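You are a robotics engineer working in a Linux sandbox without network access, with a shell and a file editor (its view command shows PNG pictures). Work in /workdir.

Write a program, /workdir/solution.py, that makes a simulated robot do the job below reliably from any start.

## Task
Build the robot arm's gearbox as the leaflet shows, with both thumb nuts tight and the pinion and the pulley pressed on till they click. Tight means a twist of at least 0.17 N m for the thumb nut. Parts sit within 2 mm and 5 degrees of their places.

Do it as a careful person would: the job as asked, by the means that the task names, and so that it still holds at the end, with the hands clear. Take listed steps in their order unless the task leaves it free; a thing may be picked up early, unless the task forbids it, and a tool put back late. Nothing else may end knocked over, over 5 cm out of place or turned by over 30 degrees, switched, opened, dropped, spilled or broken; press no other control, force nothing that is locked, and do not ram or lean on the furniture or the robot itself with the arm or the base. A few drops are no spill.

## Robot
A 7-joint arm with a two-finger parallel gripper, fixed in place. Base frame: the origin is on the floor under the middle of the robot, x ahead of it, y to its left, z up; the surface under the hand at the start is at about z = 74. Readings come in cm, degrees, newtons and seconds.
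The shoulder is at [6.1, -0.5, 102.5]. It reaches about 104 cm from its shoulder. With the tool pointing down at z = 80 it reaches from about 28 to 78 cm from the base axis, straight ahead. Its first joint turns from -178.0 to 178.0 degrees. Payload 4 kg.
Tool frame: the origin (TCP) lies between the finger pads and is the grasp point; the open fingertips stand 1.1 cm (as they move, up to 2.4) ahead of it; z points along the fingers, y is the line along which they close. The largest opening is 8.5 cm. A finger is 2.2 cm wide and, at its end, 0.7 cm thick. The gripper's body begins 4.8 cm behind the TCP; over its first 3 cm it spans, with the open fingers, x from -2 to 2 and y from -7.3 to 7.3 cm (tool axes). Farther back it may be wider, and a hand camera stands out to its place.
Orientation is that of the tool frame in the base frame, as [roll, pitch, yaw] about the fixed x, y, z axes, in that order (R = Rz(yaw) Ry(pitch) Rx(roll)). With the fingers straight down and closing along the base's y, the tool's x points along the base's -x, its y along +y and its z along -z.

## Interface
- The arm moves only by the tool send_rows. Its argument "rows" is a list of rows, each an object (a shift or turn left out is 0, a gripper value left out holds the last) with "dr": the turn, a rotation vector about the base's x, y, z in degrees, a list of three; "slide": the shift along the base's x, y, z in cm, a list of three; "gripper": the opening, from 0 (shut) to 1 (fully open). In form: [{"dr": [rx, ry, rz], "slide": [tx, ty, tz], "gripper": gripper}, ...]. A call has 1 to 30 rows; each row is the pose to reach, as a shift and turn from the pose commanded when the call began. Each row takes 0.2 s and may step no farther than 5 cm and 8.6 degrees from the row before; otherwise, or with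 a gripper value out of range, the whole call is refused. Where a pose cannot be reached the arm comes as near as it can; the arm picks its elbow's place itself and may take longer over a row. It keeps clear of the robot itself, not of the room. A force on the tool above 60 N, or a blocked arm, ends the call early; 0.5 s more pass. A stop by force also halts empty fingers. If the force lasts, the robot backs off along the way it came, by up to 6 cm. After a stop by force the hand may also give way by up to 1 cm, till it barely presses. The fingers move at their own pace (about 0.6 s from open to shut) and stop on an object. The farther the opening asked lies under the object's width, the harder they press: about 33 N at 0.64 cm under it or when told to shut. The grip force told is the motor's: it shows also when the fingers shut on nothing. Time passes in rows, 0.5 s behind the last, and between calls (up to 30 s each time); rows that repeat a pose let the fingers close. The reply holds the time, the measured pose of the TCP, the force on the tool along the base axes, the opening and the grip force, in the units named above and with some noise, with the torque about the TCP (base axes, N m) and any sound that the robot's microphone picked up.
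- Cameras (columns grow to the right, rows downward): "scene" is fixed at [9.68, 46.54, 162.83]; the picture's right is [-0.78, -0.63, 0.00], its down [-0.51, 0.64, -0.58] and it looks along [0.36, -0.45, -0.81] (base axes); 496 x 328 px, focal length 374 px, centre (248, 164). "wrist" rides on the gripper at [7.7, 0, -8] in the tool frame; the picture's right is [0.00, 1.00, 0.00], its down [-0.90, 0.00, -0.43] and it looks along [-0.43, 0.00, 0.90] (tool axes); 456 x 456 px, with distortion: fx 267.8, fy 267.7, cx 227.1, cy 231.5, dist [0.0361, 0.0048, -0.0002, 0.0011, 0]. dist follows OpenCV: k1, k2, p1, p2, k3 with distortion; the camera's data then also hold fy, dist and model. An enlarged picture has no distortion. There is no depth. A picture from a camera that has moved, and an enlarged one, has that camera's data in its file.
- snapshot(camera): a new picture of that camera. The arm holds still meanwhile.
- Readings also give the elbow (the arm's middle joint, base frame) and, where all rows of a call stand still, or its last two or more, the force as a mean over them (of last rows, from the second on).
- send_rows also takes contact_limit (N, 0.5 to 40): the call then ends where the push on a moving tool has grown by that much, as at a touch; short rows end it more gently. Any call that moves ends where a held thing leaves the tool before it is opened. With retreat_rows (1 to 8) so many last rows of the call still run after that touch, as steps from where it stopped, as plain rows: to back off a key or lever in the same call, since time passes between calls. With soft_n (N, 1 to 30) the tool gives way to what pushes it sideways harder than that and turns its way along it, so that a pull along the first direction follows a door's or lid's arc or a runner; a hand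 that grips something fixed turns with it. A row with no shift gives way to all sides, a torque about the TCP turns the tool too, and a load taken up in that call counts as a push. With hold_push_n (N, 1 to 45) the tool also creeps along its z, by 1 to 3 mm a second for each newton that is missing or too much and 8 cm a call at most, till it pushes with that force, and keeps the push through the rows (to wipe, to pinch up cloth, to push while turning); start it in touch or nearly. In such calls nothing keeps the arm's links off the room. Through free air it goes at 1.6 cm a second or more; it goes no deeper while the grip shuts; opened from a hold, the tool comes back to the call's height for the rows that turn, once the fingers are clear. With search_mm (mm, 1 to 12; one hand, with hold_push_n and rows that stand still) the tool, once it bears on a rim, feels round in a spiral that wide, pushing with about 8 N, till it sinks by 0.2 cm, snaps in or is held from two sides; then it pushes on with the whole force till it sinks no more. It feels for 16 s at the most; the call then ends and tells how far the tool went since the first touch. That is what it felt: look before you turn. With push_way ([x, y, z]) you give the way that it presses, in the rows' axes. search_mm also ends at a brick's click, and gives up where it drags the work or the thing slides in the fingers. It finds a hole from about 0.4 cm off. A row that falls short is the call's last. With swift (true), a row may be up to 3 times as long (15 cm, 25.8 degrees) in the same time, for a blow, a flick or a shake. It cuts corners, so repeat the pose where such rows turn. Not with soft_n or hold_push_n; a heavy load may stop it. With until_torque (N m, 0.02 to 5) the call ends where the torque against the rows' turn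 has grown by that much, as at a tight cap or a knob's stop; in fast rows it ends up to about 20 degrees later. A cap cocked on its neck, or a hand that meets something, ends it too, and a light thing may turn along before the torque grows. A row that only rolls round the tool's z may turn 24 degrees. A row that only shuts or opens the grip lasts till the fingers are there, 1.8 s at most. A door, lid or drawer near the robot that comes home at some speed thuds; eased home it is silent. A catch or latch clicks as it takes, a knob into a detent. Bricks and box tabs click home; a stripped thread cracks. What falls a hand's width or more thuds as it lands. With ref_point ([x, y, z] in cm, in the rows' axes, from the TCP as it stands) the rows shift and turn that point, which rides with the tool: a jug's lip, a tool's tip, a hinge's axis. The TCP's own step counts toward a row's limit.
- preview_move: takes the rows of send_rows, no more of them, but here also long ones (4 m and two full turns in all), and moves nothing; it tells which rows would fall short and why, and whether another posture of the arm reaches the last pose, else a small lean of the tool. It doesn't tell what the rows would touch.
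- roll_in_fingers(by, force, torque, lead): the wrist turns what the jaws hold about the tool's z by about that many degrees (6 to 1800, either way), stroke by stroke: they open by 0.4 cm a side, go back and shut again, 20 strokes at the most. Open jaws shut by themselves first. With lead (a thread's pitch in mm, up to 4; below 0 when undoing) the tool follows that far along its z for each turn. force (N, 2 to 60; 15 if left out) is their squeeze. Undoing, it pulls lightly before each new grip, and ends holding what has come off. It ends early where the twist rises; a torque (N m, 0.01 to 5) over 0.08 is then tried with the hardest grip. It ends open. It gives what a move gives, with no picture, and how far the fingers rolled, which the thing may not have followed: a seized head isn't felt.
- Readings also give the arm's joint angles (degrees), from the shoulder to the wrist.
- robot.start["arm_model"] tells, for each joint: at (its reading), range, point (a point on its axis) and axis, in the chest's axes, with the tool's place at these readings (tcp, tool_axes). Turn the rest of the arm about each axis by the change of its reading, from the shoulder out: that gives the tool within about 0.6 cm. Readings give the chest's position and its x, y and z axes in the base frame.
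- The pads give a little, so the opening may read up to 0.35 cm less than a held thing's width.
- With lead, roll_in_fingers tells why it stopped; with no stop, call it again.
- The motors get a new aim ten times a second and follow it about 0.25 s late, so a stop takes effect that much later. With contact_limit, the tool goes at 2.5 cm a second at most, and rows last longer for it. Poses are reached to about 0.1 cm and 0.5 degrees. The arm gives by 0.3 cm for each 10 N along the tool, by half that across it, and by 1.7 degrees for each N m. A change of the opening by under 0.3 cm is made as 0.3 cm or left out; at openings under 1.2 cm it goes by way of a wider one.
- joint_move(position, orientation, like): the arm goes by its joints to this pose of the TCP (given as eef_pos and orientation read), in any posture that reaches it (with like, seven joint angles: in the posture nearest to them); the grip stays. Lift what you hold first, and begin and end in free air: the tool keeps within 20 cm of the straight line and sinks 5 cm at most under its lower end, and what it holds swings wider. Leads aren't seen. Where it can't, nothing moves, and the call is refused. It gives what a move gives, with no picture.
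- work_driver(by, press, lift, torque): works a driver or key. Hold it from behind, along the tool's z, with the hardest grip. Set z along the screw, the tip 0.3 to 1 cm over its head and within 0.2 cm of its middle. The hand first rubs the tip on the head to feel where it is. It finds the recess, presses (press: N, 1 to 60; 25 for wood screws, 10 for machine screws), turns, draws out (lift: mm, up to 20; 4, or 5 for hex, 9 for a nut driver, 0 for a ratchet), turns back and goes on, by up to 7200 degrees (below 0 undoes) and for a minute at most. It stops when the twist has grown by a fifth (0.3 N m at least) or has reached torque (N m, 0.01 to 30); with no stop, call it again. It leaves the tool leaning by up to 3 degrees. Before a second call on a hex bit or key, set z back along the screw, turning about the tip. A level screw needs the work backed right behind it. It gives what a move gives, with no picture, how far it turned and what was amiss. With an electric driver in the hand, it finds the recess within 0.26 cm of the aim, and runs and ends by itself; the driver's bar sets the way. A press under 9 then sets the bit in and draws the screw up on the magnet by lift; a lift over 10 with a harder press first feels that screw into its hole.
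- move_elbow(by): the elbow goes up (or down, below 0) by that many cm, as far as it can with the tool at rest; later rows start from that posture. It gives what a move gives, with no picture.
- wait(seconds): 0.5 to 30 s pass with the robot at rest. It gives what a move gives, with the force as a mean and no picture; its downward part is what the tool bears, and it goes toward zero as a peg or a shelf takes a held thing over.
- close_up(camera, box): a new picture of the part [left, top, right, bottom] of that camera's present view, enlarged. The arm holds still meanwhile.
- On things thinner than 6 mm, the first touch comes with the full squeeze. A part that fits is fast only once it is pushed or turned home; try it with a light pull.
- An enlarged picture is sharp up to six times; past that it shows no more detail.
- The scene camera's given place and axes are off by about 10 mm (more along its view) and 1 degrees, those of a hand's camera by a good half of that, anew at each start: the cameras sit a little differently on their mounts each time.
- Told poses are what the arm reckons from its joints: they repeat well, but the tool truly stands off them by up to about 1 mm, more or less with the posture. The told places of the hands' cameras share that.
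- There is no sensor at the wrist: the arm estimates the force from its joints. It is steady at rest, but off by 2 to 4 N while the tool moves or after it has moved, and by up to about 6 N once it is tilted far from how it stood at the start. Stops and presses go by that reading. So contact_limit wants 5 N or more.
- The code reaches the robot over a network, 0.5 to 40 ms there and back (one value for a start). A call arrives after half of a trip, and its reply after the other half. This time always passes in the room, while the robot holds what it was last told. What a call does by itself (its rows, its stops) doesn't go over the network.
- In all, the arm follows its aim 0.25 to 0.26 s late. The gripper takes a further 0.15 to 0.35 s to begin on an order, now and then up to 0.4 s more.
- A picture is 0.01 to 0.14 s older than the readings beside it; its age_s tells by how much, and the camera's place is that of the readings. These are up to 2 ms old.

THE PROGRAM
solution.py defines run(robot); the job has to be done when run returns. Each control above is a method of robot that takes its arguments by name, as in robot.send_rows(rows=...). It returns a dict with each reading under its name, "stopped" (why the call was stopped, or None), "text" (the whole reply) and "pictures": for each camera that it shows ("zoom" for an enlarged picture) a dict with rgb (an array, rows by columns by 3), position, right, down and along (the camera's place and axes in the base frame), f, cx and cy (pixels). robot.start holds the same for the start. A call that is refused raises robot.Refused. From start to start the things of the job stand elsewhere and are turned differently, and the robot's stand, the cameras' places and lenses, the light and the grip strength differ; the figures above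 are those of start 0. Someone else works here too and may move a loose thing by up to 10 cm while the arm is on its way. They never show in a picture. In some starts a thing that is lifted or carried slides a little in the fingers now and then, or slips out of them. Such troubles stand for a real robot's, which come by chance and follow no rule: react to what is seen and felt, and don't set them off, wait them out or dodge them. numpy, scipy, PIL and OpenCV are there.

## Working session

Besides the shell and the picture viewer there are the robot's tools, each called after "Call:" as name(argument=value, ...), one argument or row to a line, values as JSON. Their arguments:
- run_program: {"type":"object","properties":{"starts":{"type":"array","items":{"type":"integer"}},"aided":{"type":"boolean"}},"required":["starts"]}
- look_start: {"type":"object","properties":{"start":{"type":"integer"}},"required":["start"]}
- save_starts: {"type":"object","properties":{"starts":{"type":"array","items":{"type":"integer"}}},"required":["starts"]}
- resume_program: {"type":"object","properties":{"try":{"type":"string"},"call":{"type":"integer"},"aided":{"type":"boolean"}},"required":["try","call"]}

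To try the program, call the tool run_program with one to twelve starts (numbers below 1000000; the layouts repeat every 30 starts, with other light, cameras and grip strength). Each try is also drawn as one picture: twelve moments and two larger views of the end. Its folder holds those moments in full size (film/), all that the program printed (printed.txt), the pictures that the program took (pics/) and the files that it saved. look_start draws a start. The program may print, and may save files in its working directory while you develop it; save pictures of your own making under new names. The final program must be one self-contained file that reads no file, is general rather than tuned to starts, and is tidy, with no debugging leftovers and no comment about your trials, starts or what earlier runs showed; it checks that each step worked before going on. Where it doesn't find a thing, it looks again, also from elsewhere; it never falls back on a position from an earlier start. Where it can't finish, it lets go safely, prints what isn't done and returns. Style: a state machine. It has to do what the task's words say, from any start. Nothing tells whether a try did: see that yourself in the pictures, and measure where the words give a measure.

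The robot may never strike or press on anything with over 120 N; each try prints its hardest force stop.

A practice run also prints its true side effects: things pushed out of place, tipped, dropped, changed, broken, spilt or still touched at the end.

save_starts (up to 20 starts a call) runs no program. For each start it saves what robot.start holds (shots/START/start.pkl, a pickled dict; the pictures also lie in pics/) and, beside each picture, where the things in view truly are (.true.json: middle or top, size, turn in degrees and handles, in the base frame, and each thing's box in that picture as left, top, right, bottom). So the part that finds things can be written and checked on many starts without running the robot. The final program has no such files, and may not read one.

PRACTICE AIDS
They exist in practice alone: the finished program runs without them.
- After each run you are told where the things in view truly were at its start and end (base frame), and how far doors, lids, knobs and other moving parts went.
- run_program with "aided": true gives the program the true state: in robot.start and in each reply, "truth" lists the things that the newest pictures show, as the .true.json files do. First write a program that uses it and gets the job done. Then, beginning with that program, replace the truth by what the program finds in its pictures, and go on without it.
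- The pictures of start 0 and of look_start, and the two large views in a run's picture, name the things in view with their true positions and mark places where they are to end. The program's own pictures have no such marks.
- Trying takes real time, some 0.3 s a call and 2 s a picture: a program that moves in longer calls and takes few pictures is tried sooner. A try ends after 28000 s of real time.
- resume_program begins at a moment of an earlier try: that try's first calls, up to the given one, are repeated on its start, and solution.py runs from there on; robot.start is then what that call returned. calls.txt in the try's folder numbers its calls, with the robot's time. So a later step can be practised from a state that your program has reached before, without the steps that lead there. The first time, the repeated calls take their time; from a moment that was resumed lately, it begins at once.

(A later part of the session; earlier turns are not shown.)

```bash
cd /workdir/dev; cat p0_base.py p1_arm.py p2_shapes.py
```

```text
"""Builds the gearbox of the leaflet with the wrist camera and a parallel gripper.

Lengths are in cm, angles in degrees and forces in newtons, in the robot's base frame.
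"""
import copy
import itertools
import math
import re
from dataclasses import dataclass, field
from functools import cached_property, lru_cache
from typing import NamedTuple

import cv2
import numpy as np
from scipy.optimize import least_squares
from scipy.spatial.transform import Rotation

TABLE = 74.0
UP = np.array([0.0, 0.0, 1.0])


class Trouble(Exception):
    """A step cannot be done."""


# ---------------------------------------------------------------- geometry

def turn(vector):
    """The rotation matrix of a rotation vector."""
    return cv2.Rodrigues(np.radians(np.asarray(vector, float)))[0]


def turn_vector(matrix):
    return Rotation.from_matrix(matrix).as_rotvec(degrees=True)


def wrap(angle, period=360.0):
    return (angle + period / 2) % period - period / 2


def heading(angle):
    return np.array([math.cos(math.radians(angle)), math.sin(math.radians(angle)), 0.0])


def bearing_of(vector):
    return math.degrees(math.atan2(vector[1], vector[0]))


def at_height(point, z):
    return np.array([point[0], point[1], z], float)


def apart(a, b):
    """The distance of two points as seen from above."""
    return math.hypot(a[0] - b[0], a[1] - b[1])


def unit(vector):
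    return vector / np.linalg.norm(vector, axis=-1, keepdims=True)


def hand_axes(yaw, lean=0.0):
    """Tool axes with the camera toward yaw and the fingers leaning that way, closing level."""
    along = heading(yaw)
    return np.column_stack([along, np.cross(-UP, along), -UP]) @ turn([0, lean, 0])


# ---------------------------------------------------------------- the arm

SHOULDER = np.array([6.1, 0.0, 102.5])
UPPER_ARM, FOREARM, HAND_LENGTH = 42.08, 31.43, 30.95
FULL_OPENING = 8.5


def azimuth(point):
    return bearing_of(np.asarray(point) - SHOULDER)


def tip_reach(opening):
    """How far the fingertips stand ahead of the TCP."""
    return float(np.interp(opening, [0, 1.7, 2.6, 3.8, 5.1, 6.8, 8.5],
                           [2.38, 2.42, 2.39, 2.29, 2.08, 1.66, 1.09]))


def posture(position, axes, leeway=0.0):
    """Joint angles with the elbow up for this pose, or None if it is not well within reach."""
    span = position - HAND_LENGTH * axes[:, 2] - SHOULDER
    length = np.linalg.norm(span)
    if not 26 - leeway < length < 72.3 + leeway or math.hypot(span[0], span[1]) < 16 - leeway:
        return None
    swing = bearing_of(span)
    rise = math.asin(span[2] / length) + math.acos(
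        (UPPER_ARM ** 2 + length ** 2 - FOREARM ** 2) / (2 * UPPER_ARM * length))
    upper = math.cos(rise) * heading(swing) + math.sin(rise) * UP
    fore = unit(span - UPPER_ARM * upper)
    side = heading(swing + 90)
    wrist = np.column_stack([np.cross(side, fore), side, fore]).T @ axes
    joints = np.array([swing, 90 - math.degrees(rise), 0.0, math.degrees(math.acos(upper @ fore)),
                       -bearing_of(wrist[:, 2]), math.degrees(math.acos(np.clip(wrist[2, 2], -1, 1))),
                       wrap(180 - math.degrees(math.atan2(wrist[2, 1], -wrist[2, 0])))])
    free = (abs(joints[4]) < 80 + 15 * leeway and 8 - 5 * leeway < joints[5] < 113 + 3 * leeway
            and abs(joints[6]) < 158 + 12 * leeway)
    return joints if free else None


def within_reach(point, yaw, lean, limit=99.0):
    """The station at this point, drawn toward the robot as far as its reach or the limit asks."""
    for out in np.arange(min(apart(point, SHOULDER), limit), 20.0, -0.5):
        place = at_height(SHOULDER + out * heading(azimuth(point)), point[2])
        if posture(place, hand_axes(yaw, lean)) is not None:
            return place, yaw, lean
    return np.asarray(point, float), yaw, lean


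def arc(start, end, step=4.5):
    """The poses between two stations (position, yaw, lean), on a way round the robot's base."""
    first, last = (np.array([azimuth(point), apart(point, SHOULDER), point[2], yaw, lean])
                   for point, yaw, lean in (start, end))
    last[3] = last[0] + wrap(last[3] - last[0])
    change = last - first
    length = np.linalg.norm([math.radians(change[0]) * max(first[1], last[1]), change[1], change[2]])
    count = max(1, math.ceil(max(length, 0.6 * math.hypot(change[3], change[4])) / step))
    stations = first + change * np.linspace(0, 1, count + 1)[1:, None]
    return [(at_height(SHOULDER + out * heading(around), z), hand_axes(yaw, lean))
            for around, out, z, yaw, lean in stations]


class Arm:
    """Moves the hand to absolute poses and keeps the latest readings."""

    def __init__(self, robot):
        self.robot = robot
        self.clicks = 0
        self.read(robot.start)
        self.aim, self.aim_axes = self.position.copy(), self.axes.copy()

    def read(self, reply):
        self.reply = reply
        self.position = np.array(reply["eef_pos"], float)
        self.axes = Rotation.from_euler("xyz", reply["orientation"], degrees=True).as_matrix()
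        self.force = np.array(reply["force"], float)
        self.width = reply["width"]
        self.joints = np.array(reply["joint angles"], float)
        self.stopped = reply["stopped"]
        self.clicks += bool(re.search(r"heard:.*(snap|click)", reply["text"]))

    @property
    def yaw(self):
        """The way the camera side points, counted so that the wrist never passes its stop."""
        middle = self.joints[0] + self.joints[6]
        return middle + wrap(bearing_of(self.axes[:, 1]) + 90 - middle)

    @property
    def lean(self):
        return math.degrees(math.atan2(self.axes[2, 0], -self.axes[2, 2]))

    @property
    def station(self):
        return self.aim, self.yaw, self.lean

    @property
    def twisted(self):
        """Whether the wrist has flipped out of the posture."""
        return abs(self.joints[4]) > 110 or self.joints[5] < -10

    def trust_readings(self, share=1.0):
        """Draws the pose believed to be commanded toward the measured one."""
        self.aim = self.aim + share * (self.position - self.aim)
        self.aim_axes = turn(share * turn_vector(self.axes @ self.aim_axes.T)) @ self.aim_axes

    def follow(self, poses, opening=None, **options):
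        """Runs through poses, one a row; says whether all were run."""
        while poses:
            batch, poses = poses[:30], poses[30:]
            rows = []
            for position, axes in batch:
                rows.append({"slide": (position - self.aim).tolist(),
                             "dr": turn_vector(axes @ self.aim_axes.T).tolist()})
                if opening is not None:
                    rows[-1]["gripper"] = min(max(opening / FULL_OPENING, 0.0), 1.0)
            self.read(self.robot.send_rows(rows=rows, **options))
            if "out of reach" in self.reply["text"]:
                self.trust_readings()
                return False
            if self.stopped:
                line = batch[-1][0] - self.aim
                gone = (self.position - self.aim) @ line / max(line @ line, 1e-9)
                self.aim = self.aim + gone * line
                if np.linalg.norm(self.aim - self.position) > 0.3:
                    self.aim = self.position.copy()
                if np.linalg.norm(turn_vector(batch[-1][1] @ self.aim_axes.T)) > 1.0:
                    self.aim_axes = self.axes.copy()
                return False
            self.aim, self.aim_axes = batch[-1]
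        return True

    def line(self, position, axes=None, step=4.5, opening=None, **options):
        """A straight move with the shortest turn."""
        axes = self.aim_axes if axes is None else axes
        shift, twist = np.asarray(position, float) - self.aim, turn_vector(axes @ self.aim_axes.T)
        count = max(1, math.ceil(np.linalg.norm(shift) / step), math.ceil(np.linalg.norm(twist) / 8))
        return self.follow([(self.aim + shift * k / count, turn(twist * k / count) @ self.aim_axes)
                            for k in range(1, count + 1)], opening, **options)

    def swing(self, stations, opening=None):
        """A move through free air, by way of stations (position, yaw, lean)."""
        poses, start = [], self.station
        for end in stations:
            if np.linalg.norm(end[0] - start[0]) + abs(wrap(end[1] - start[1])) + abs(end[2] - start[2]) > 0.5:
                poses += arc(start, end)
                poses.append(poses[-1])
                start = (end[0], azimuth(end[0]) + wrap(end[1] - azimuth(end[0])), end[2])
        poses[-1:] = [(end[0], hand_axes(*end[1:]))]
        parts = math.ceil(len(poses) / 24)
        done = all(self.follow(poses[len(poses) * k // parts:len(poses) * (k + 1) // parts], opening)
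                   for k in range(parts))
        self.trust_readings(0.3 if np.linalg.norm(self.position - self.aim) < 0.3 else 0.0)
        return done

    def unfold(self, position, yaw, lean):
        """Takes up the elbow-up posture that all later moves keep."""
        axes = hand_axes(yaw, lean)
        self.read(self.robot.joint_move(
            position=np.asarray(position, float).tolist(), like=posture(position, axes).tolist(),
            orientation=Rotation.from_matrix(axes).as_euler("xyz", degrees=True).tolist()))
        self.trust_readings()

    def lift_elbow(self):
        """Brings back an elbow that has wandered aside."""
        if abs(self.joints[2]) > 30:
            note("ELBOW", self.joints)  # DBG
            self.read(self.robot.move_elbow(by=30))
            note("     ", self.joints, self.position - self.aim, self.stopped)  # DBG

    def push(self, force, rows=10, **options):
        """Bears down with a force."""
        self.read(self.robot.send_rows(rows=[{}] * rows, hold_push_n=force, **options))
        self.trust_readings()

    def rise(self, height, step=1.0):
        done = self.line(self.aim + height * UP, step=step)
        if np.linalg.norm(self.position - self.aim) > 0.2:
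            self.trust_readings()
        return done

    def grip(self, opening):
        self.read(self.robot.send_rows(rows=[{"gripper": min(max(opening / FULL_OPENING, 0.0), 1.0)}]))


# ---------------------------------------------------------------- shapes

class Shape:
    """A body in its own axes (z up from its foot): its solid, and the edges a picture shows."""

    SPACING = 0.09
    SKIN = 0.03
    MARCH = np.r_[0.1, 0.2, 0.32, 0.46, np.arange(0.62, 20.0, 0.25)]

    def __init__(self):
        self.drums, self.slabs, self.bores, self.lines = [], [], [], []
        self.last_eye, self.last_edges = np.full(3, np.inf), None

    def line(self, start, end, weight=1.0, spacing=SPACING):
        span = np.subtract(end, start, dtype=float)
        count = max(2, round(np.linalg.norm(span) / spacing))
        points = start + span * ((np.arange(count) + 0.5) / count)[:, None]
        return np.column_stack([points, np.tile(unit(span), (count, 1)), np.full(count, weight)])

    def ring(self, radius, z, x=0.0, weight=1.0):
        angle = np.linspace(0, 2 * np.pi, max(24, round(2 * np.pi * radius / self.SPACING)), endpoint=False)
        c, s, one = np.cos(angle), np.sin(angle), np.ones_like(angle)
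        self.lines.append(np.column_stack([x + radius * c, radius * s, z * one, -s, c, 0 * one, weight * one]))
        return self

    def drum(self, radius, low, high, x=0.0, bevels=(0.0, 0.0)):
        """An upright cylinder, with the bevels of its lower and upper rim."""
        self.drums.append((x, radius, low, high, bevels, True))
        for z, bevel, inward in ((low, bevels[0], 1), (high, bevels[1], -1)):
            self.ring(radius - bevel, z, x)
            if bevel:
                self.ring(radius, z + inward * bevel, x, 0.6)
        return self

    def bore(self, radius, low, high, x=0.0, bevel=0.0):
        self.bores.append((x, radius, low, high, bevel))
        for z, inward in ((low, 1), (high, -1)):
            self.ring(radius, z + inward * bevel, x)
            if bevel:
                self.ring(radius + bevel, z, x, 0.4)
        return self

    def gear(self, teeth, root, tip, low, high):
        self.drums.append((0.0, (root + tip) / 2 - 0.1, low, high, (0.0, 0.0), False))
        for k in range(teeth):
            spin = turn([0, 0, 360 * k / teeth])
            for z, inward in ((low, 1), (high, -1)):
                for side in (-1, 1):
                    flank = [root, side * 0.12, z + inward * 0.04], [tip, side * 0.03, z + inward * 0.04]
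                    self.lines.append(self.line(spin @ flank[0], spin @ flank[1], 0.7))
                gap = turn([0, 0, 180 / teeth]) @ spin
                self.lines.append(self.line(gap @ [root, -0.08, z], gap @ [root, 0.08, z], 0.7))
        return self

    def slab(self, low, high):
        """A box between two corners."""
        self.slabs.append((np.array(low, float), np.array(high, float)))
        corners = [(low[0], low[1]), (high[0], low[1]), (high[0], high[1]), (low[0], high[1])]
        for z in (low[2], high[2]):
            for k in range(4):
                self.lines.append(self.line((*corners[k - 1], z), (*corners[k], z), 1.0, 0.2))
        return self

    def contains(self, points):
        x, y, z = np.moveaxis(points, -1, 0)
        inside = np.zeros(x.shape, bool)
        for at, radius, low, high, bevels, _ in self.drums:
            room = radius - np.maximum(np.maximum(bevels[0] - (z - low), bevels[1] - (high - z)), 0)
            inside |= (np.hypot(x - at, y) < room - self.SKIN) & (z > low + self.SKIN) & (z < high - self.SKIN)
        for low, high in self.slabs:
            inside |= ((points > low + self.SKIN) & (points < high - self.SKIN)).all(-1)
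        for at, radius, low, high, bevel in self.bores:
            room = radius + np.maximum(bevel - np.minimum(z - low, high - z), 0)
            inside &= ~((np.hypot(x - at, y) < room + self.SKIN) & (z > low - self.SKIN) & (z < high + self.SKIN))
        return inside

    @cached_property
    def ball(self):
        """The middle and the radius of a ball that holds the shape."""
        points = np.vstack(list(self.hulls()) or [np.zeros(3)])
        middle = (points.min(0) + points.max(0)) / 2
        return middle, np.linalg.norm(points - middle, axis=1).max() + 0.05

    @cached_property
    def boxes(self):
        """The low and the high corners of a box round each convex piece."""
        return np.array([(points.min(0), points.max(0)) for points in self.hulls()]).transpose(1, 0, 2)

    def hides(self, points, eye):
        rays, (middle, radius) = unit(eye - points), self.ball
        nearest = ((middle - points) * rays).sum(1)
        hidden = np.linalg.norm(points + nearest[:, None] * rays - middle, axis=1) < radius
        steps = np.maximum(nearest[hidden] - radius, 0)[:, None] + self.MARCH[self.MARCH < 2 * radius]
        hidden[hidden] = self.contains(points[hidden, None] + steps[..., None] * rays[hidden, None]).any(1)
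        return hidden

    def edges(self, eye):
        """Rows of point, tangent and weight for the edges that can be seen from eye."""
        if np.linalg.norm(eye - self.last_eye) > 0.25:
            self.last_eye, self.last_edges = eye, self.trace(eye)
        return self.last_edges

    def trace(self, eye):
        lines = list(self.lines)
        for x, radius, low, high, bevels, smooth in self.drums:
            if smooth and high - low > 0.5 and apart(eye, (x, 0)) > 0.12 * abs(eye[2]) + radius:
                way = bearing_of(eye - [x, 0, 0])
                spread = math.degrees(math.acos(radius / apart(eye, (x, 0))))
                spacing = self.SPACING / (apart(eye, (x, 0)) / np.linalg.norm(eye - [x, 0, high]))
                for side in (-1, 1):
                    foot = [x, 0, 0] + radius * heading(way + side * spread)
                    lines.append(self.line(at_height(foot, low + bevels[0]),
                                           at_height(foot, high - bevels[1]), 1.0, spacing))
        lines = np.vstack(lines)
        return lines[~self.hides(lines[:, :3], eye)]

    @cached_property
    def cloud(self):
        """Points all over the outside."""
        points = []
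        for x, radius, low, high, _, smooth in self.drums:
            rim = np.array([heading(a) for a in range(0, 360, 15 if radius > 1.2 else 45)])
            points += [[x, 0, z] + (radius if smooth else radius + 0.3) * share * rim
                       for z in np.linspace(low, high, math.ceil(high - low) + 1) for share in (0.5, 1.0)]
        for low, high in self.slabs:
            grid = np.meshgrid(*[np.linspace(a, b, math.ceil((b - a) / 0.7) + 1) for a, b in zip(low, high)])
            points.append(np.column_stack([axis.ravel() for axis in grid]))
        return np.vstack(points)

    def hulls(self):
        """The corner points of each convex piece."""
        rim = np.array([heading(a) for a in range(0, 360, 20)])
        for x, radius, low, high, _, smooth in self.drums:
            yield np.vstack([[x, 0, z] + (radius if smooth else radius + 0.3) * rim for z in (low, high)])
        for low, high in self.slabs:
            yield np.array([[x, y, z] for x in (low[0], high[0]) for y in (low[1], high[1])
                            for z in (low[2], high[2])])


class Assembly(Shape):
    """Several things as one shape."""

    def __init__(self, members):
        super().__init__()
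        self.members = list(members)

    def hides(self, points, eye):
        return np.any([thing.shape.hides(thing.local(points), thing.local(eye)) for thing in self.members], 0)

    def trace(self, eye):
        return np.vstack([np.column_stack(thing.edges(eye, [other for other in self.members if other is not thing]))
                          for thing in self.members])

    def hulls(self):
        return [points for thing in self.members for points in thing.hulls()]

    @cached_property
    def cloud(self):
        return np.vstack([thing.world(thing.shape.cloud) for thing in self.members])


@dataclass(eq=False)
class Thing:
    """A shape at a place."""
    kind: str
    position: np.ndarray
    axes: np.ndarray = field(default_factory=lambda: np.eye(3))
    score: float = 0.0
    shape: Shape = None

    def __post_init__(self):
        self.position = np.array(self.position, float)
        self.shape = self.shape or SHAPES[self.kind]

    def world(self, points):
        return np.asarray(points, float) @ self.axes.T + self.position

    def local(self, points):
        return (np.asarray(points, float) - self.position) @ self.axes

    def moved(self, shift=(0, 0, 0), twist=(0, 0, 0), pivot=None):
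        spin = turn(twist)
        pivot = self.position if pivot is None else pivot
        return Thing(self.kind, pivot + spin @ (self.position - pivot) + shift, spin @ self.axes,
                     self.score, self.shape)

    def foot_down(self):
        """The same thing; if its ends are alike, with the lower one called its foot."""
        flip = self.kind in SYMMETRIC and self.tilt > 90
        return self.moved(twist=180 * flip * self.axes[:, 0], pivot=self.middle)

    def relative_to(self, other):
        return Thing(self.kind, other.local(self.position), other.axes.T @ self.axes, self.score, self.shape)

    def carried_by(self, other):
        """The inverse of relative_to."""
        return Thing(self.kind, other.world(self.position), other.axes @ self.axes, self.score, self.shape)

    def edges(self, eye, screens=()):
        """Points, tangents and weights of the edges seen from eye, past the screening things."""
        lines = self.shape.edges(self.local(eye))
        points = self.world(lines[:, :3])
        seen = np.ones(len(points), bool)
        for screen in screens:
            seen &= ~screen.shape.hides(screen.local(points), screen.local(eye))
        return points[seen], lines[seen, 3:6] @ self.axes.T, lines[seen, 6]

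    def hulls(self):
        return [self.world(points) for points in self.shape.hulls()]

    def pieces(self):
        if isinstance(self.shape, Assembly):
            return [member.carried_by(self) for member in self.shape.members]
        return [self]

    @property
    def yaw(self):
        return bearing_of(self.axes[:, 0])

    @property
    def tilt(self):
        return math.degrees(math.acos(np.clip(self.axes[2, 2], -1, 1)))

    @property
    def floor(self):
        """The height of its lowest point."""
        return min(points[:, 2].min() for points in self.hulls())

    @property
    def top(self):
        return max(points[:, 2].max() for points in self.hulls())

    @property
    def toppled(self):
        return self.tilt > (35 if self.kind == "bridge" else 8)

    @property
    def middle(self):
        return self.world(self.shape.ball[0])


# Places along the frame, and heights over its foot.
MOTOR, AXLES, STUDS = -5.6, (-2.2, 1.2, 4.6), (-9.2, 9.2)
PLATE, BOSS, MOTOR_TOP, STUD_TOP = 6.2, 6.3, 7.6, 12.1
AXLE_FOOT, AXLE_TOP = 5.0, 10.8
RACK_SLOTS, RACK_FLOOR = (-4.4, 0.0, 4.4), 0.4


def frame_shape():
    shape = Shape().slab((-10.4, -3.2, 5.2), (10.4, 3.2, PLATE))
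    shape.slabs.append((np.array([-10.8, -4.0, 0.0]), np.array([10.8, 4.0, 0.4])))
    shape.ring(0.85, PLATE + 0.05, MOTOR).drum(0.25, BOSS, MOTOR_TOP, MOTOR, (0, 0.07))
    for x in AXLES:
        shape.ring(0.85, BOSS, x, 0.5).ring(0.5, BOSS, x, 0.7).ring(0.41, PLATE, x, 2.0)
    for x in STUDS:
        shape.drum(0.3, PLATE, STUD_TOP, x, (0, 0.1))
    return shape


def bridge_shape():
    shape = Shape().slab((-10.4, -2.4, 0), (10.4, 2.4, 1.0))
    for x in AXLES[:2]:
        shape.bore(0.43, 0, 1.0, x, 0.09)
    for x in STUDS:
        shape.bore(0.34, 0, 1.0, x, 0.09)
    shape.bores.append((AXLES[2], 1.77, 0.5, 1.2, 0.0))
    return shape.bore(1.09, 0, 0.5, AXLES[2]).ring(1.77, 0.9, AXLES[2]).ring(1.87, 1.0, AXLES[2], 0.6)


def rack_shape():
    shape = Shape().slab((-6.2, -1.5, 0.3), (6.2, 1.5, 1.8)).slab((-6.2, -2.1, 0), (6.2, 2.1, 0.3))
    for x in RACK_SLOTS:
        shape.bore(0.44, RACK_FLOOR, 1.8, x)
    return shape


def bearing_shape():
    shape = Shape().drum(1.75, 0, 1.0, bevels=(0.06, 0.06)).bore(0.85, 0, 1.0, bevel=0.065)
    for z in (0.0, 1.0):
        shape.ring(1.49, z, weight=2.0).ring(1.11, z, weight=2.0)
    return shape


def pulley_shape():
    shape = Shape().drum(1.7, 0, 0.15).drum(1.7, 1.27, 1.4)
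    shape.drums.append((0.0, 1.48, 0.1, 1.3, (0.0, 0.0), True))
    return shape.ring(0.66, 0.0)


SHAPES = {
    "frame": frame_shape(),
    "bridge": bridge_shape(),
    "hole": Shape().ring(0.41, -0.1).ring(0.5, 0.0, weight=0.5).ring(0.85, 0.0, weight=0.3),
    "shaft": Shape().drum(0.25, BOSS - MOTOR_TOP, 0, bevels=(0, 0.07)),
    "stud": Shape().drum(0.3, -1.2, 0, bevels=(0, 0.1)),
    "rack": rack_shape(),
    "leaflet": Shape().slab((-22, -0.4, 0), (22, 0.4, 31)),
    "pinion": Shape().gear(10, 0.76, 1.16, 0, 1.4).bore(0.25, 0, 1.4, bevel=0.09),
    "axle": Shape().drum(0.4, 0, 5.8, bevels=(0.12, 0.12)).ring(0.28, 0, weight=2.0).ring(0.28, 5.8, weight=2.0),
    "double gear": Shape().gear(24, 2.16, 2.55, 0, 1.0).gear(10, 0.76, 1.16, 0.9, 2.3).bore(0.42, 0, 2.3, bevel=0.08),
    "output gear": Shape().gear(24, 2.16, 2.55, 0, 1.0).drum(0.82, 1.0, 2.7, bevels=(0, 0.07))
                          .drum(0.64, 2.7, 4.0, bevels=(0, 0.12)).ring(0.42, 0.0),
    "short spacer": Shape().drum(0.7, 0, 1.2).bore(0.42, 0, 1.2, bevel=0.08),
    "long spacer": Shape().drum(0.7, 0, 2.4).bore(0.42, 0, 2.4, bevel=0.08),
    "pillar": Shape().drum(0.85, 0, 3.7).bore(0.335, 0, 3.7, bevel=0.1),
    "thumb nut": Shape().drum(1.08, 0.5, 1.4).drum(0.65, 0, 0.5).bore(0.32, 0, 1.4).ring(0.32, 1.4),
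    "bearing": bearing_shape(),
    "pulley": pulley_shape(),
}
HEIGHTS = {kind: shape.cloud[:, 2].max() for kind, shape in SHAPES.items() if kind != "hole"}
RADII = {kind: np.hypot(*SHAPES[kind].cloud[:, :2].T).max() for kind in HEIGHTS}
RESTS = {kind: (0, 90) for kind in HEIGHTS} | {
    "double gear": (0, 90, 137, 180), "output gear": (0, 90, 123), "thumb nut": (0, 49, 90, 180),
    "pulley": (0, 90, 180), "bridge": (0,)}
SYMMETRIC = ("pinion", "axle", "short spacer", "long spacer", "pillar", "bearing")
TOOTH_PITCH = {"pinion": 36.0, "double gear": 15.0, "output gear": 15.0}


def finger_shape(opening):
    shape, tip = Shape(), tip_reach(opening)
    for side in (-1, 1):
        ys = sorted([side * (opening / 2 - 0.04), side * (opening / 2 + 1.4)])
        shape.slab((-1.25, ys[0], tip - 5.0), (1.25, ys[1], tip + 0.12))
    return shape


@lru_cache(64)
def hand_body(opening):
    """Boxes round the fingers, their links, the body, the cameras and the wrist, in tool axes."""
    shape, tip, half = Shape(), tip_reach(opening), opening / 2
    knuckle = 6.0 + 0.16 * opening
    for wide, inner, outer, back, front in (
            (1.1, half, half + 0.75, tip - 3.8, tip),
            (0.9, half + 0.75, half + 1.45, tip - 3.8, tip - 0.5),
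            (1.4, half, half + 2.6, tip - 5.6, tip - 3.7),
            (2.0, max(half - 1, 1.0), (half + 2.6 + knuckle) / 2, -4.8, tip - 5.6),
            (2.0, 0.0, knuckle, -9.0, -4.8)):
        shape.slab((-wide, inner, back), (wide, outer, front)).slab((-wide, -outer, back), (wide, -inner, front))
    shape.slab((3.5, -2.4, -12.0), (11.0, 2.4, -6.6)).slab((-6.0, -2.0, -13.0), (-3.0, 2.0, -8.3))
    shape.slab((-4.2, -4.4, -33.0), (4.2, 4.4, -7.8)).slab((3.5, -4.6, -17.0), (8.6, 4.6, -12.8))
    return Thing("hand", np.zeros(3), shape=shape)
```

```bash
cd /workdir/dev; cat p3_vision.py p4_eyes.py
```

```text
# ---------------------------------------------------------------- pictures

class View:
    """A picture and its camera. mount holds the camera's shift and turn against its told place."""

    def __init__(self, picture, mount):
        self.rgb = np.ascontiguousarray(picture["rgb"], np.uint8)
        self.size = np.array(self.rgb.shape[1::-1])
        self.focal = np.array([picture["f"], picture.get("fy", picture["f"])], float)
        self.centre = np.array([picture["cx"], picture["cy"]], float)
        self.dist = np.array(picture.get("dist", np.zeros(5)), float)
        self.told_eye = np.array(picture["position"], float)
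        self.told_axes = Rotation.from_matrix(
            np.column_stack([picture["right"], picture["down"], picture["along"]])).as_matrix()
        self.tone = cv2.GaussianBlur(np.log(self.rgb.astype(np.float32) + 20), (0, 0), 0.8)
        self.blind = np.zeros(self.rgb.shape[:2], bool)
        self.grains = {}
        self.remount(mount)

    def remount(self, mount):
        self.eye = self.told_eye + self.told_axes @ mount[:3]
        self.axes = self.told_axes @ turn(mount[3:])

    def shrunk(self, factor):
        """The same view with fewer pixels."""
        view = copy.copy(self)
        view.size = np.round(self.size / factor).astype(int)
        view.rgb, view.tone = (cv2.resize(image, tuple(view.size), interpolation=cv2.INTER_AREA)
                               for image in (self.rgb, self.tone))
        share = view.size / self.size
        view.focal, view.centre, view.grains = self.focal * share, (self.centre + 0.5) * share - 0.5, {}
        return view

    def bend(self, flat):
        x, y = flat[..., 0], flat[..., 1]
        k1, k2, p1, p2, k3 = self.dist
        r2 = np.minimum(x * x + y * y, 3.0)
        gain = 1 + r2 * (k1 + r2 * (k2 + r2 * k3))
        return np.stack([x * gain + 2 * p1 * x * y + p2 * (r2 + 2 * x * x),
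                         y * gain + p1 * (r2 + 2 * y * y) + 2 * p2 * x * y], -1)

    def project(self, points):
        local = (np.asarray(points, float) - self.eye) @ self.axes
        flat = local[..., :2] / np.maximum(local[..., 2:], 0.5)
        return (self.bend(flat) if self.dist.any() else flat) * self.focal + self.centre

    def rays(self, pixels):
        flat = seen = (np.asarray(pixels, float) - self.centre) / self.focal
        for _ in range(6 if self.dist.any() else 0):
            flat = flat + seen - self.bend(flat)
        return unit(np.concatenate([flat, np.ones_like(flat[..., :1])], -1) @ self.axes.T)

    def meet(self, pixels, point, normal=UP):
        """Where the pixels' rays meet a plane."""
        rays = self.rays(pixels)
        return self.eye + rays * (((point - self.eye) @ normal) / (rays @ normal))[..., None]

    def shows(self, pixels, border=2):
        return ((pixels >= border) & (pixels < self.size - 1 - border)).all(-1)

    def clear(self, pixels, things=()):
        """Which pixels show the table's surroundings, and none of the things."""
        blind = self.blind | self.cover(things, 2) if things else self.blind
        column, row = np.moveaxis(np.clip(pixels, 0, self.size - 1).astype(int), -1, 0)
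        return self.shows(pixels, 4) & ~blind[row, column]

    def scale(self, point):
        """Pixels per cm at a point."""
        return self.focal[0] / max((point - self.eye) @ self.axes[:, 2], 1.0)

    def sample(self, image, pixels):
        return cv2.remap(image, pixels.astype(np.float32), None, cv2.INTER_LINEAR,
                         borderMode=cv2.BORDER_REPLICATE)

    def outline(self, points, tangents):
        """The pixels of edge points and the edges' directions there."""
        pixels = self.project(points)
        return pixels, unit(self.project(points + 1e-3 * tangents) - pixels + 1e-12)

    def cover(self, things, margin=0):
        """A mask of what the things cover, widened by some pixels."""
        mask = np.zeros(self.rgb.shape[:2], np.uint8)
        for thing in things:
            for points in thing.hulls():
                pixels = np.clip(self.project(points), -4000, 4000).round().astype(np.int32)
                cv2.fillConvexPoly(mask, cv2.convexHull(pixels), 1)
        return cv2.dilate(mask, disc(margin)) > 0

    def grain(self, shrink):
        if shrink not in self.grains:
            small = cv2.resize(self.tone, None, fx=1 / shrink, fy=1 / shrink, interpolation=cv2.INTER_AREA)
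            self.grains[shrink] = edge_grain(small)
        return self.grains[shrink]


def disc(radius):
    size = 2 * int(round(radius)) + 1
    return cv2.getStructuringElement(cv2.MORPH_ELLIPSE, (size, size))


def edge_grain(tone, clear=...):
    """Each pixel's edge direction as a doubled angle, as long as the edge is clear."""
    gx, gy = cv2.Scharr(tone, cv2.CV_32F, 1, 0) / 32, cv2.Scharr(tone, cv2.CV_32F, 0, 1) / 32
    power = (gx * gx + gy * gy).sum(2)
    floor = max(6 * float(np.median(np.append(power[clear], 0))), 4e-4)
    grain = np.dstack([(gy * gy - gx * gx).sum(2), -2 * (gx * gy).sum(2)]) / (power + floor)[..., None]
    return cv2.GaussianBlur(grain, (0, 0), 0.7)


def stencil(pixels, ways, weights):
    """Edges drawn in the manner of edge_grain, and the drawing's top left pixel."""
    corner = np.floor(pixels.min(0)).astype(int)
    cells = np.round(pixels - corner).astype(int)
    drawing = np.zeros((*(cells.max(0)[::-1] + 1), 2), np.float32)
    doubled = np.column_stack([ways[:, 0] ** 2 - ways[:, 1] ** 2, 2 * ways[:, 0] * ways[:, 1]])
    np.add.at(drawing, (cells[:, 1], cells[:, 0]), doubled * (weights / weights.sum())[:, None])
    return drawing, corner


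def match(view, guesses, reach, screens=(), normal=UP):
    """Slides each guess in a plane by up to reach; gives the one whose edges fit the picture best."""
    scale = view.scale(guesses[0].middle)
    shrink, best = max(1, round(scale / 30)), None
    grain, room = view.grain(shrink), max(1, round(reach * scale / shrink))
    for guess in guesses:
        points, tangents, weights = guess.edges(view.eye, screens)
        pixels, ways = view.outline(points, tangents)
        near = view.shows(pixels, -room * shrink)
        if near.sum() < 12:
            continue
        drawing, corner = stencil((pixels[near] + 0.5) / shrink - 0.5, ways[near], weights[near])
        size = tuple(int(n) + 2 * room for n in drawing.shape[1::-1])
        window = cv2.warpAffine(grain, np.float32([[1, 0, room - corner[0]], [0, 1, room - corner[1]]]),
                                size, flags=cv2.INTER_NEAREST)
        _, score, _, spot = cv2.minMaxLoc(cv2.matchTemplate(window, drawing, cv2.TM_CCORR))
        if best is None or score > best.score:
            anchor = points[near].mean(0)
            pixel = view.project(anchor) + (np.array(spot) - room) * shrink
            best = guess.moved(view.meet(pixel, anchor, normal) - anchor)
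            best.score = score
    return best or guesses[0].moved()


def find_edges(view, points, tangents, reach):
    """Looks across each edge for the picture's edge: its pixel, the normal and how clear it is."""
    pixels, ways = view.outline(points, tangents)
    normals = ways[:, ::-1] * [1, -1]
    steps = np.arange(-math.ceil(2 * reach) - 2, math.ceil(2 * reach) + 3) / 2
    across = pixels[:, None] + steps[:, None] * normals[:, None]
    strips = [view.sample(view.tone, across + k * ways[:, None]) for k in (-1.2, 0.0, 1.2)]
    profile = sum(strips) / 3
    slope = np.linalg.norm(profile[:, 2:] - profile[:, :-2], axis=2)
    askew = np.linalg.norm(strips[2] - strips[0], axis=2)[:, 1:-1] / 2.4
    steps = steps[1:-1]
    peaks = (slope[:, 1:-1] >= slope[:, :-2]) & (slope[:, 1:-1] > slope[:, 2:])
    merit = peaks * np.sqrt(slope[:, 1:-1]) * np.exp(-0.5 * (steps[1:-1] / reach) ** 2)
    rows, k = np.arange(len(pixels)), merit.argmax(1) + 1
    before, top, after = slope[rows, k - 1], slope[rows, k], slope[rows, k + 1]
    offset = steps[k] + np.clip(0.25 * (before - after) / np.minimum(before - 2 * top + after, -1e-9), -0.3, 0.3)
    clear = top ** 2 / (top ** 2 + 6 * askew[rows, k] ** 2 + 0.02 ** 2)
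    return pixels + offset[:, None] * normals, normals, clear * peaks.any(1) * view.shows(pixels, 3)


def refine(views, thing, slack, basis=np.eye(3), screens=(), prior=None):
    """Fits a thing to the edges in the views.

    slack tells how far it may plausibly lie from the prior: three shifts and three turns,
    along and about the columns of basis. Zero holds that freedom still.
    """
    slack, prior = np.maximum(np.array(slack, float), 1e-4), prior or thing
    for reach in (0.07, 0.05, 0.035, 0.03):
        pivot = thing.middle
        off = np.r_[(pivot - prior.middle) @ basis, turn_vector(thing.axes @ prior.axes.T) @ basis]
        rows, gaps, trust, total, agreed = [], [], [], 1e-9, 0.0
        for view in views:
            points, tangents, weights = thing.edges(view.eye, screens)
            if not len(points):
                continue
            scale = view.scale(pivot)
            found, normals, clear = find_edges(view, points, tangents, max(reach * scale, 1.5))
            pixels = view.project(points)
            motions = list(basis.T) + [np.radians(np.cross(axis, points - pivot)) for axis in basis.T]
            unit_gap = max(0.01 * scale, 0.5)
            rows.append(np.column_stack([((view.project(points + 1e-3 * motion) - pixels) * normals).sum(1)
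                                         for motion in motions]) * 1e3 / unit_gap)
            gaps.append(((found - pixels) * normals).sum(1) / unit_gap)
            trust.append(weights * clear / 6)
            total += (weights * view.shows(pixels, 3)).sum()
            agreed += (weights * clear * np.exp(-0.5 * (gaps[-1] / 1.6) ** 2)).sum()
        if not rows:
            return thing.moved()
        rows, gaps, trust, step = np.vstack(rows), np.hstack(gaps), np.hstack(trust), np.zeros(6)
        for width in (3.0, 2.0, 1.3, 1.3):
            weight = trust / (1 + ((gaps - rows @ step) / width) ** 2)
            step = np.linalg.solve((rows.T * weight) @ rows + np.diag(slack ** -2),
                                   (rows.T * weight) @ gaps - off * slack ** -2)
        thing = thing.moved(basis @ step[:3], basis @ step[3:], pivot)
        thing.score = agreed / total
    return thing


ON_TABLE = (1.0, 1.0, 0.03, 0, 0, 10.0)


def spins(thing):
    """The thing, turned through one tooth if it has teeth."""
    pitch = TOOTH_PITCH.get(thing.kind)
    if not pitch:
        return [thing]
    return [thing.moved(twist=thing.axes[:, 2] * angle) for angle in np.arange(0, pitch, pitch / 5)]


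def phase_small_teeth(view, thing, screens=()):
    """Turns a double gear by whole large teeth till its small teeth fit too."""
    if thing.kind != "double gear":
        return thing
    return match(view, [thing.moved(twist=thing.axes[:, 2] * 15 * k) for k in range(12)], 0.02, screens)


def locate(view, guess, reach, screens=()):
    """The pose of a thing that rests at the guess's height, within reach of it."""
    thing = match(view, spins(guess), reach, screens)
    thing = match(view, spins(thing), 0.15, screens)
    thing = refine([view], thing, ON_TABLE, screens=screens)
    return refine([view], phase_small_teeth(view, thing, screens), ON_TABLE, screens=screens)


def find_frame(views):
    """Finds the frame by its row of three dark holes, and tells its ends apart by its outline."""
    best = None
    for view in views:
        light = view.tone.mean(2)
        dark = cv2.morphologyEx(light, cv2.MORPH_BLACKHAT, disc(5))
        peaks = (dark == cv2.dilate(dark, disc(4))) & (dark > 0.25)
        pixels = np.argwhere(peaks)[np.argsort(-dark[peaks])[:150], ::-1].astype(float)
        pixels = pixels[view.rays(pixels)[:, 2] < -0.5] if len(pixels) else pixels
        if len(pixels) < 3:
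            continue
        spots = view.meet(pixels, (TABLE + PLATE) * UP)
        for i, j in np.argwhere(np.abs(np.linalg.norm(spots[:, None] - spots, axis=2) - 6.8) < 0.6):
            middle = (spots[i] + spots[j]) / 2
            if np.linalg.norm(spots - middle, axis=1).min() > 0.25:
                continue
            yaw, stretch = bearing_of(spots[j] - spots[i]), 6.8 / apart(spots[i], spots[j])
            beside = view.project([middle + a * heading(yaw) + b * heading(yaw + 90)
                                   for a in (-3.4, -1.7, 0, 1.7, 3.4) for b in (-1.8, 1.8)])
            if np.ptp(view.sample(light, beside[None])) > 0.6:
                continue
            middle = view.eye + (middle - view.eye) * (1 + stretch) / 2
            guess = Thing("frame", middle - AXLES[1] * heading(yaw) - PLATE * UP, turn([0, 0, yaw]))
            guess = match(view, [guess.moved(twist=UP * a, pivot=middle) for a in (-2, -1, 0, 1, 2)], 0.2)
            for _ in range(3):
                guess = refine([view], guess, (1, 1, 1, 0, 0, 3))
            if best is None or guess.score > best.score:
                best = guess
    return best


def hole_pixels(view, frame, reach):
    """The pixels of the three axle holes' middles, or None."""
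    holes = Shape()
    for x in AXLES:
        holes.ring(0.41, PLATE, x).ring(0.5, BOSS, x, 0.3).ring(0.85, BOSS, x, 0.2)
    middle = frame.world([AXLES[1], 0, PLATE])
    row = Thing("frame", frame.position, frame.axes, shape=holes)
    row = match(view, [row.moved((middle - view.eye) * grow, UP * angle, middle)
                       for grow in np.arange(-0.09, 0.091, 0.015) for angle in np.arange(-3, 3.1, 1.0)], reach)
    pixels = []
    for x in AXLES:
        hole = match(view, [Thing("hole", row.world([x, 0, BOSS]))], 0.12)
        hole = refine([view], hole, (1, 1, 0.1, 0, 0, 0))
        pixels.append(view.project(hole.world([0, 0, PLATE - BOSS])))
        if hole.score < 0.3 or not view.shows(pixels[-1], 0.45 * view.scale(hole.position)):
            return None
    return np.array(pixels)


def solve_mount(sightings, frame, mount):
    """The camera mount and the frame pose that explain the holes in all views, and each view's misfit."""
    holes = np.array([[x, 0, PLATE] for x in AXLES])

    def posed(values):
        return Thing("frame", values[6:9], turn([0, 0, values[9]]))

    def misfit(values):
        gaps = [values[:3] / 40, values[3:6] / 40, [(values[8] - TABLE) * 0.4]]
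        for view, pixels in sightings:
            view.remount(values[:6])
            points = posed(values).world(holes)
            gap = (view.project(points) - pixels) / view.scale(points[1])
            gaps += [gap.mean(0), 3 * (gap - gap.mean(0)).ravel()]
        return np.concatenate(gaps)

    fit = least_squares(misfit, np.r_[mount, frame.position, frame.yaw], loss="soft_l1", f_scale=0.04)
    return fit.x[:6], posed(fit.x), np.abs(misfit(fit.x)[7:]).reshape(len(sightings), -1).max(1)


class Eyes:
    """The wrist camera."""

    def __init__(self, robot, arm):
        self.robot, self.arm = robot, arm
        self.mount = np.zeros(6)
        self.lens = View(robot.start["pictures"]["wrist"], self.mount)
        self.place = (self.lens.told_eye - arm.position) @ arm.axes
        self.tilt = arm.axes.T @ self.lens.told_axes

    def expect(self, position, axes):
        """The camera as it would stand at a pose of the tool."""
        view = copy.copy(self.lens)
        view.told_eye, view.told_axes = position + axes @ self.place, axes @ self.tilt
        view.remount(self.mount)
        return view

    def hand(self, view, opening):
        """The fingers, where they stood for a picture."""
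        axes = view.told_axes @ self.tilt.T
        return Thing("fingers", view.told_eye - axes @ self.place, axes, shape=finger_shape(opening))

    def snapshot(self):
        """A whole picture, blind from the fingertips down."""
        view = View(self.robot.snapshot(camera="wrist")["pictures"]["wrist"], self.mount)
        tips = self.hand(view, self.arm.width).world([1.5, 0, tip_reach(self.arm.width)])
        view.blind[round(view.project(tips)[1]):] = True
        return view

    def zoom(self, point, span):
        """An enlarged picture, span wide at the point."""
        view = self.expect(self.arm.position, self.arm.axes)
        half = np.clip(view.scale(point) * span / 2, view.size.min() / 12, view.size.min() / 2 - 1)
        middle = np.clip(view.project(point), half, view.size - 1 - half)
        reply = self.robot.close_up(camera="wrist", box=np.r_[middle - half, middle + half].tolist())
        return View(reply["pictures"]["zoom"], self.mount)

    def calibrate(self, frame, room):
        """Learns how the camera sits from the frame's holes, seen from all round; gives the frame."""
        sightings, frame = [], frame.moved([0, 0, TABLE - frame.position[2]])
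        for way, height, lean, back, aside in (
                (0, 22, 0, 0, 0), (-20, 15, 0, 2, 11), (20, 15, 0, 2, -11), (135, 10, 0, 2, 0),
                (70, 28, 0, -4, 0), (0, 13, 15, 2, 0), (-30, 13, -18, 2, 0), (-60, 10, 0, 2, 0),
                (-135, 14, 0, 1, 0)):
            holes = frame.world([AXLES[1], 0, PLATE])
            yaw = azimuth(holes) + way
            place = holes + height * UP - back * heading(yaw) + aside * heading(yaw + 90)
            route = room.route(self.arm.station, (place, yaw, lean), FULL_OPENING)
            if not route or not self.arm.swing(route, FULL_OPENING):
                continue
            view = self.zoom(holes, 13.0)
            pixels = hole_pixels(view, frame, 2.5)
            if pixels is not None:
                sightings.append((view, pixels))
        while len(sightings) >= 5:
            mount, fitted, misfits = solve_mount(sightings, frame, self.mount)
            note("mount", mount, fitted.position, fitted.yaw, misfits)  # DBG
            if misfits.max() < 0.15:
                self.mount = mount
                return fitted
            del sightings[misfits.argmax()]
        return None
```

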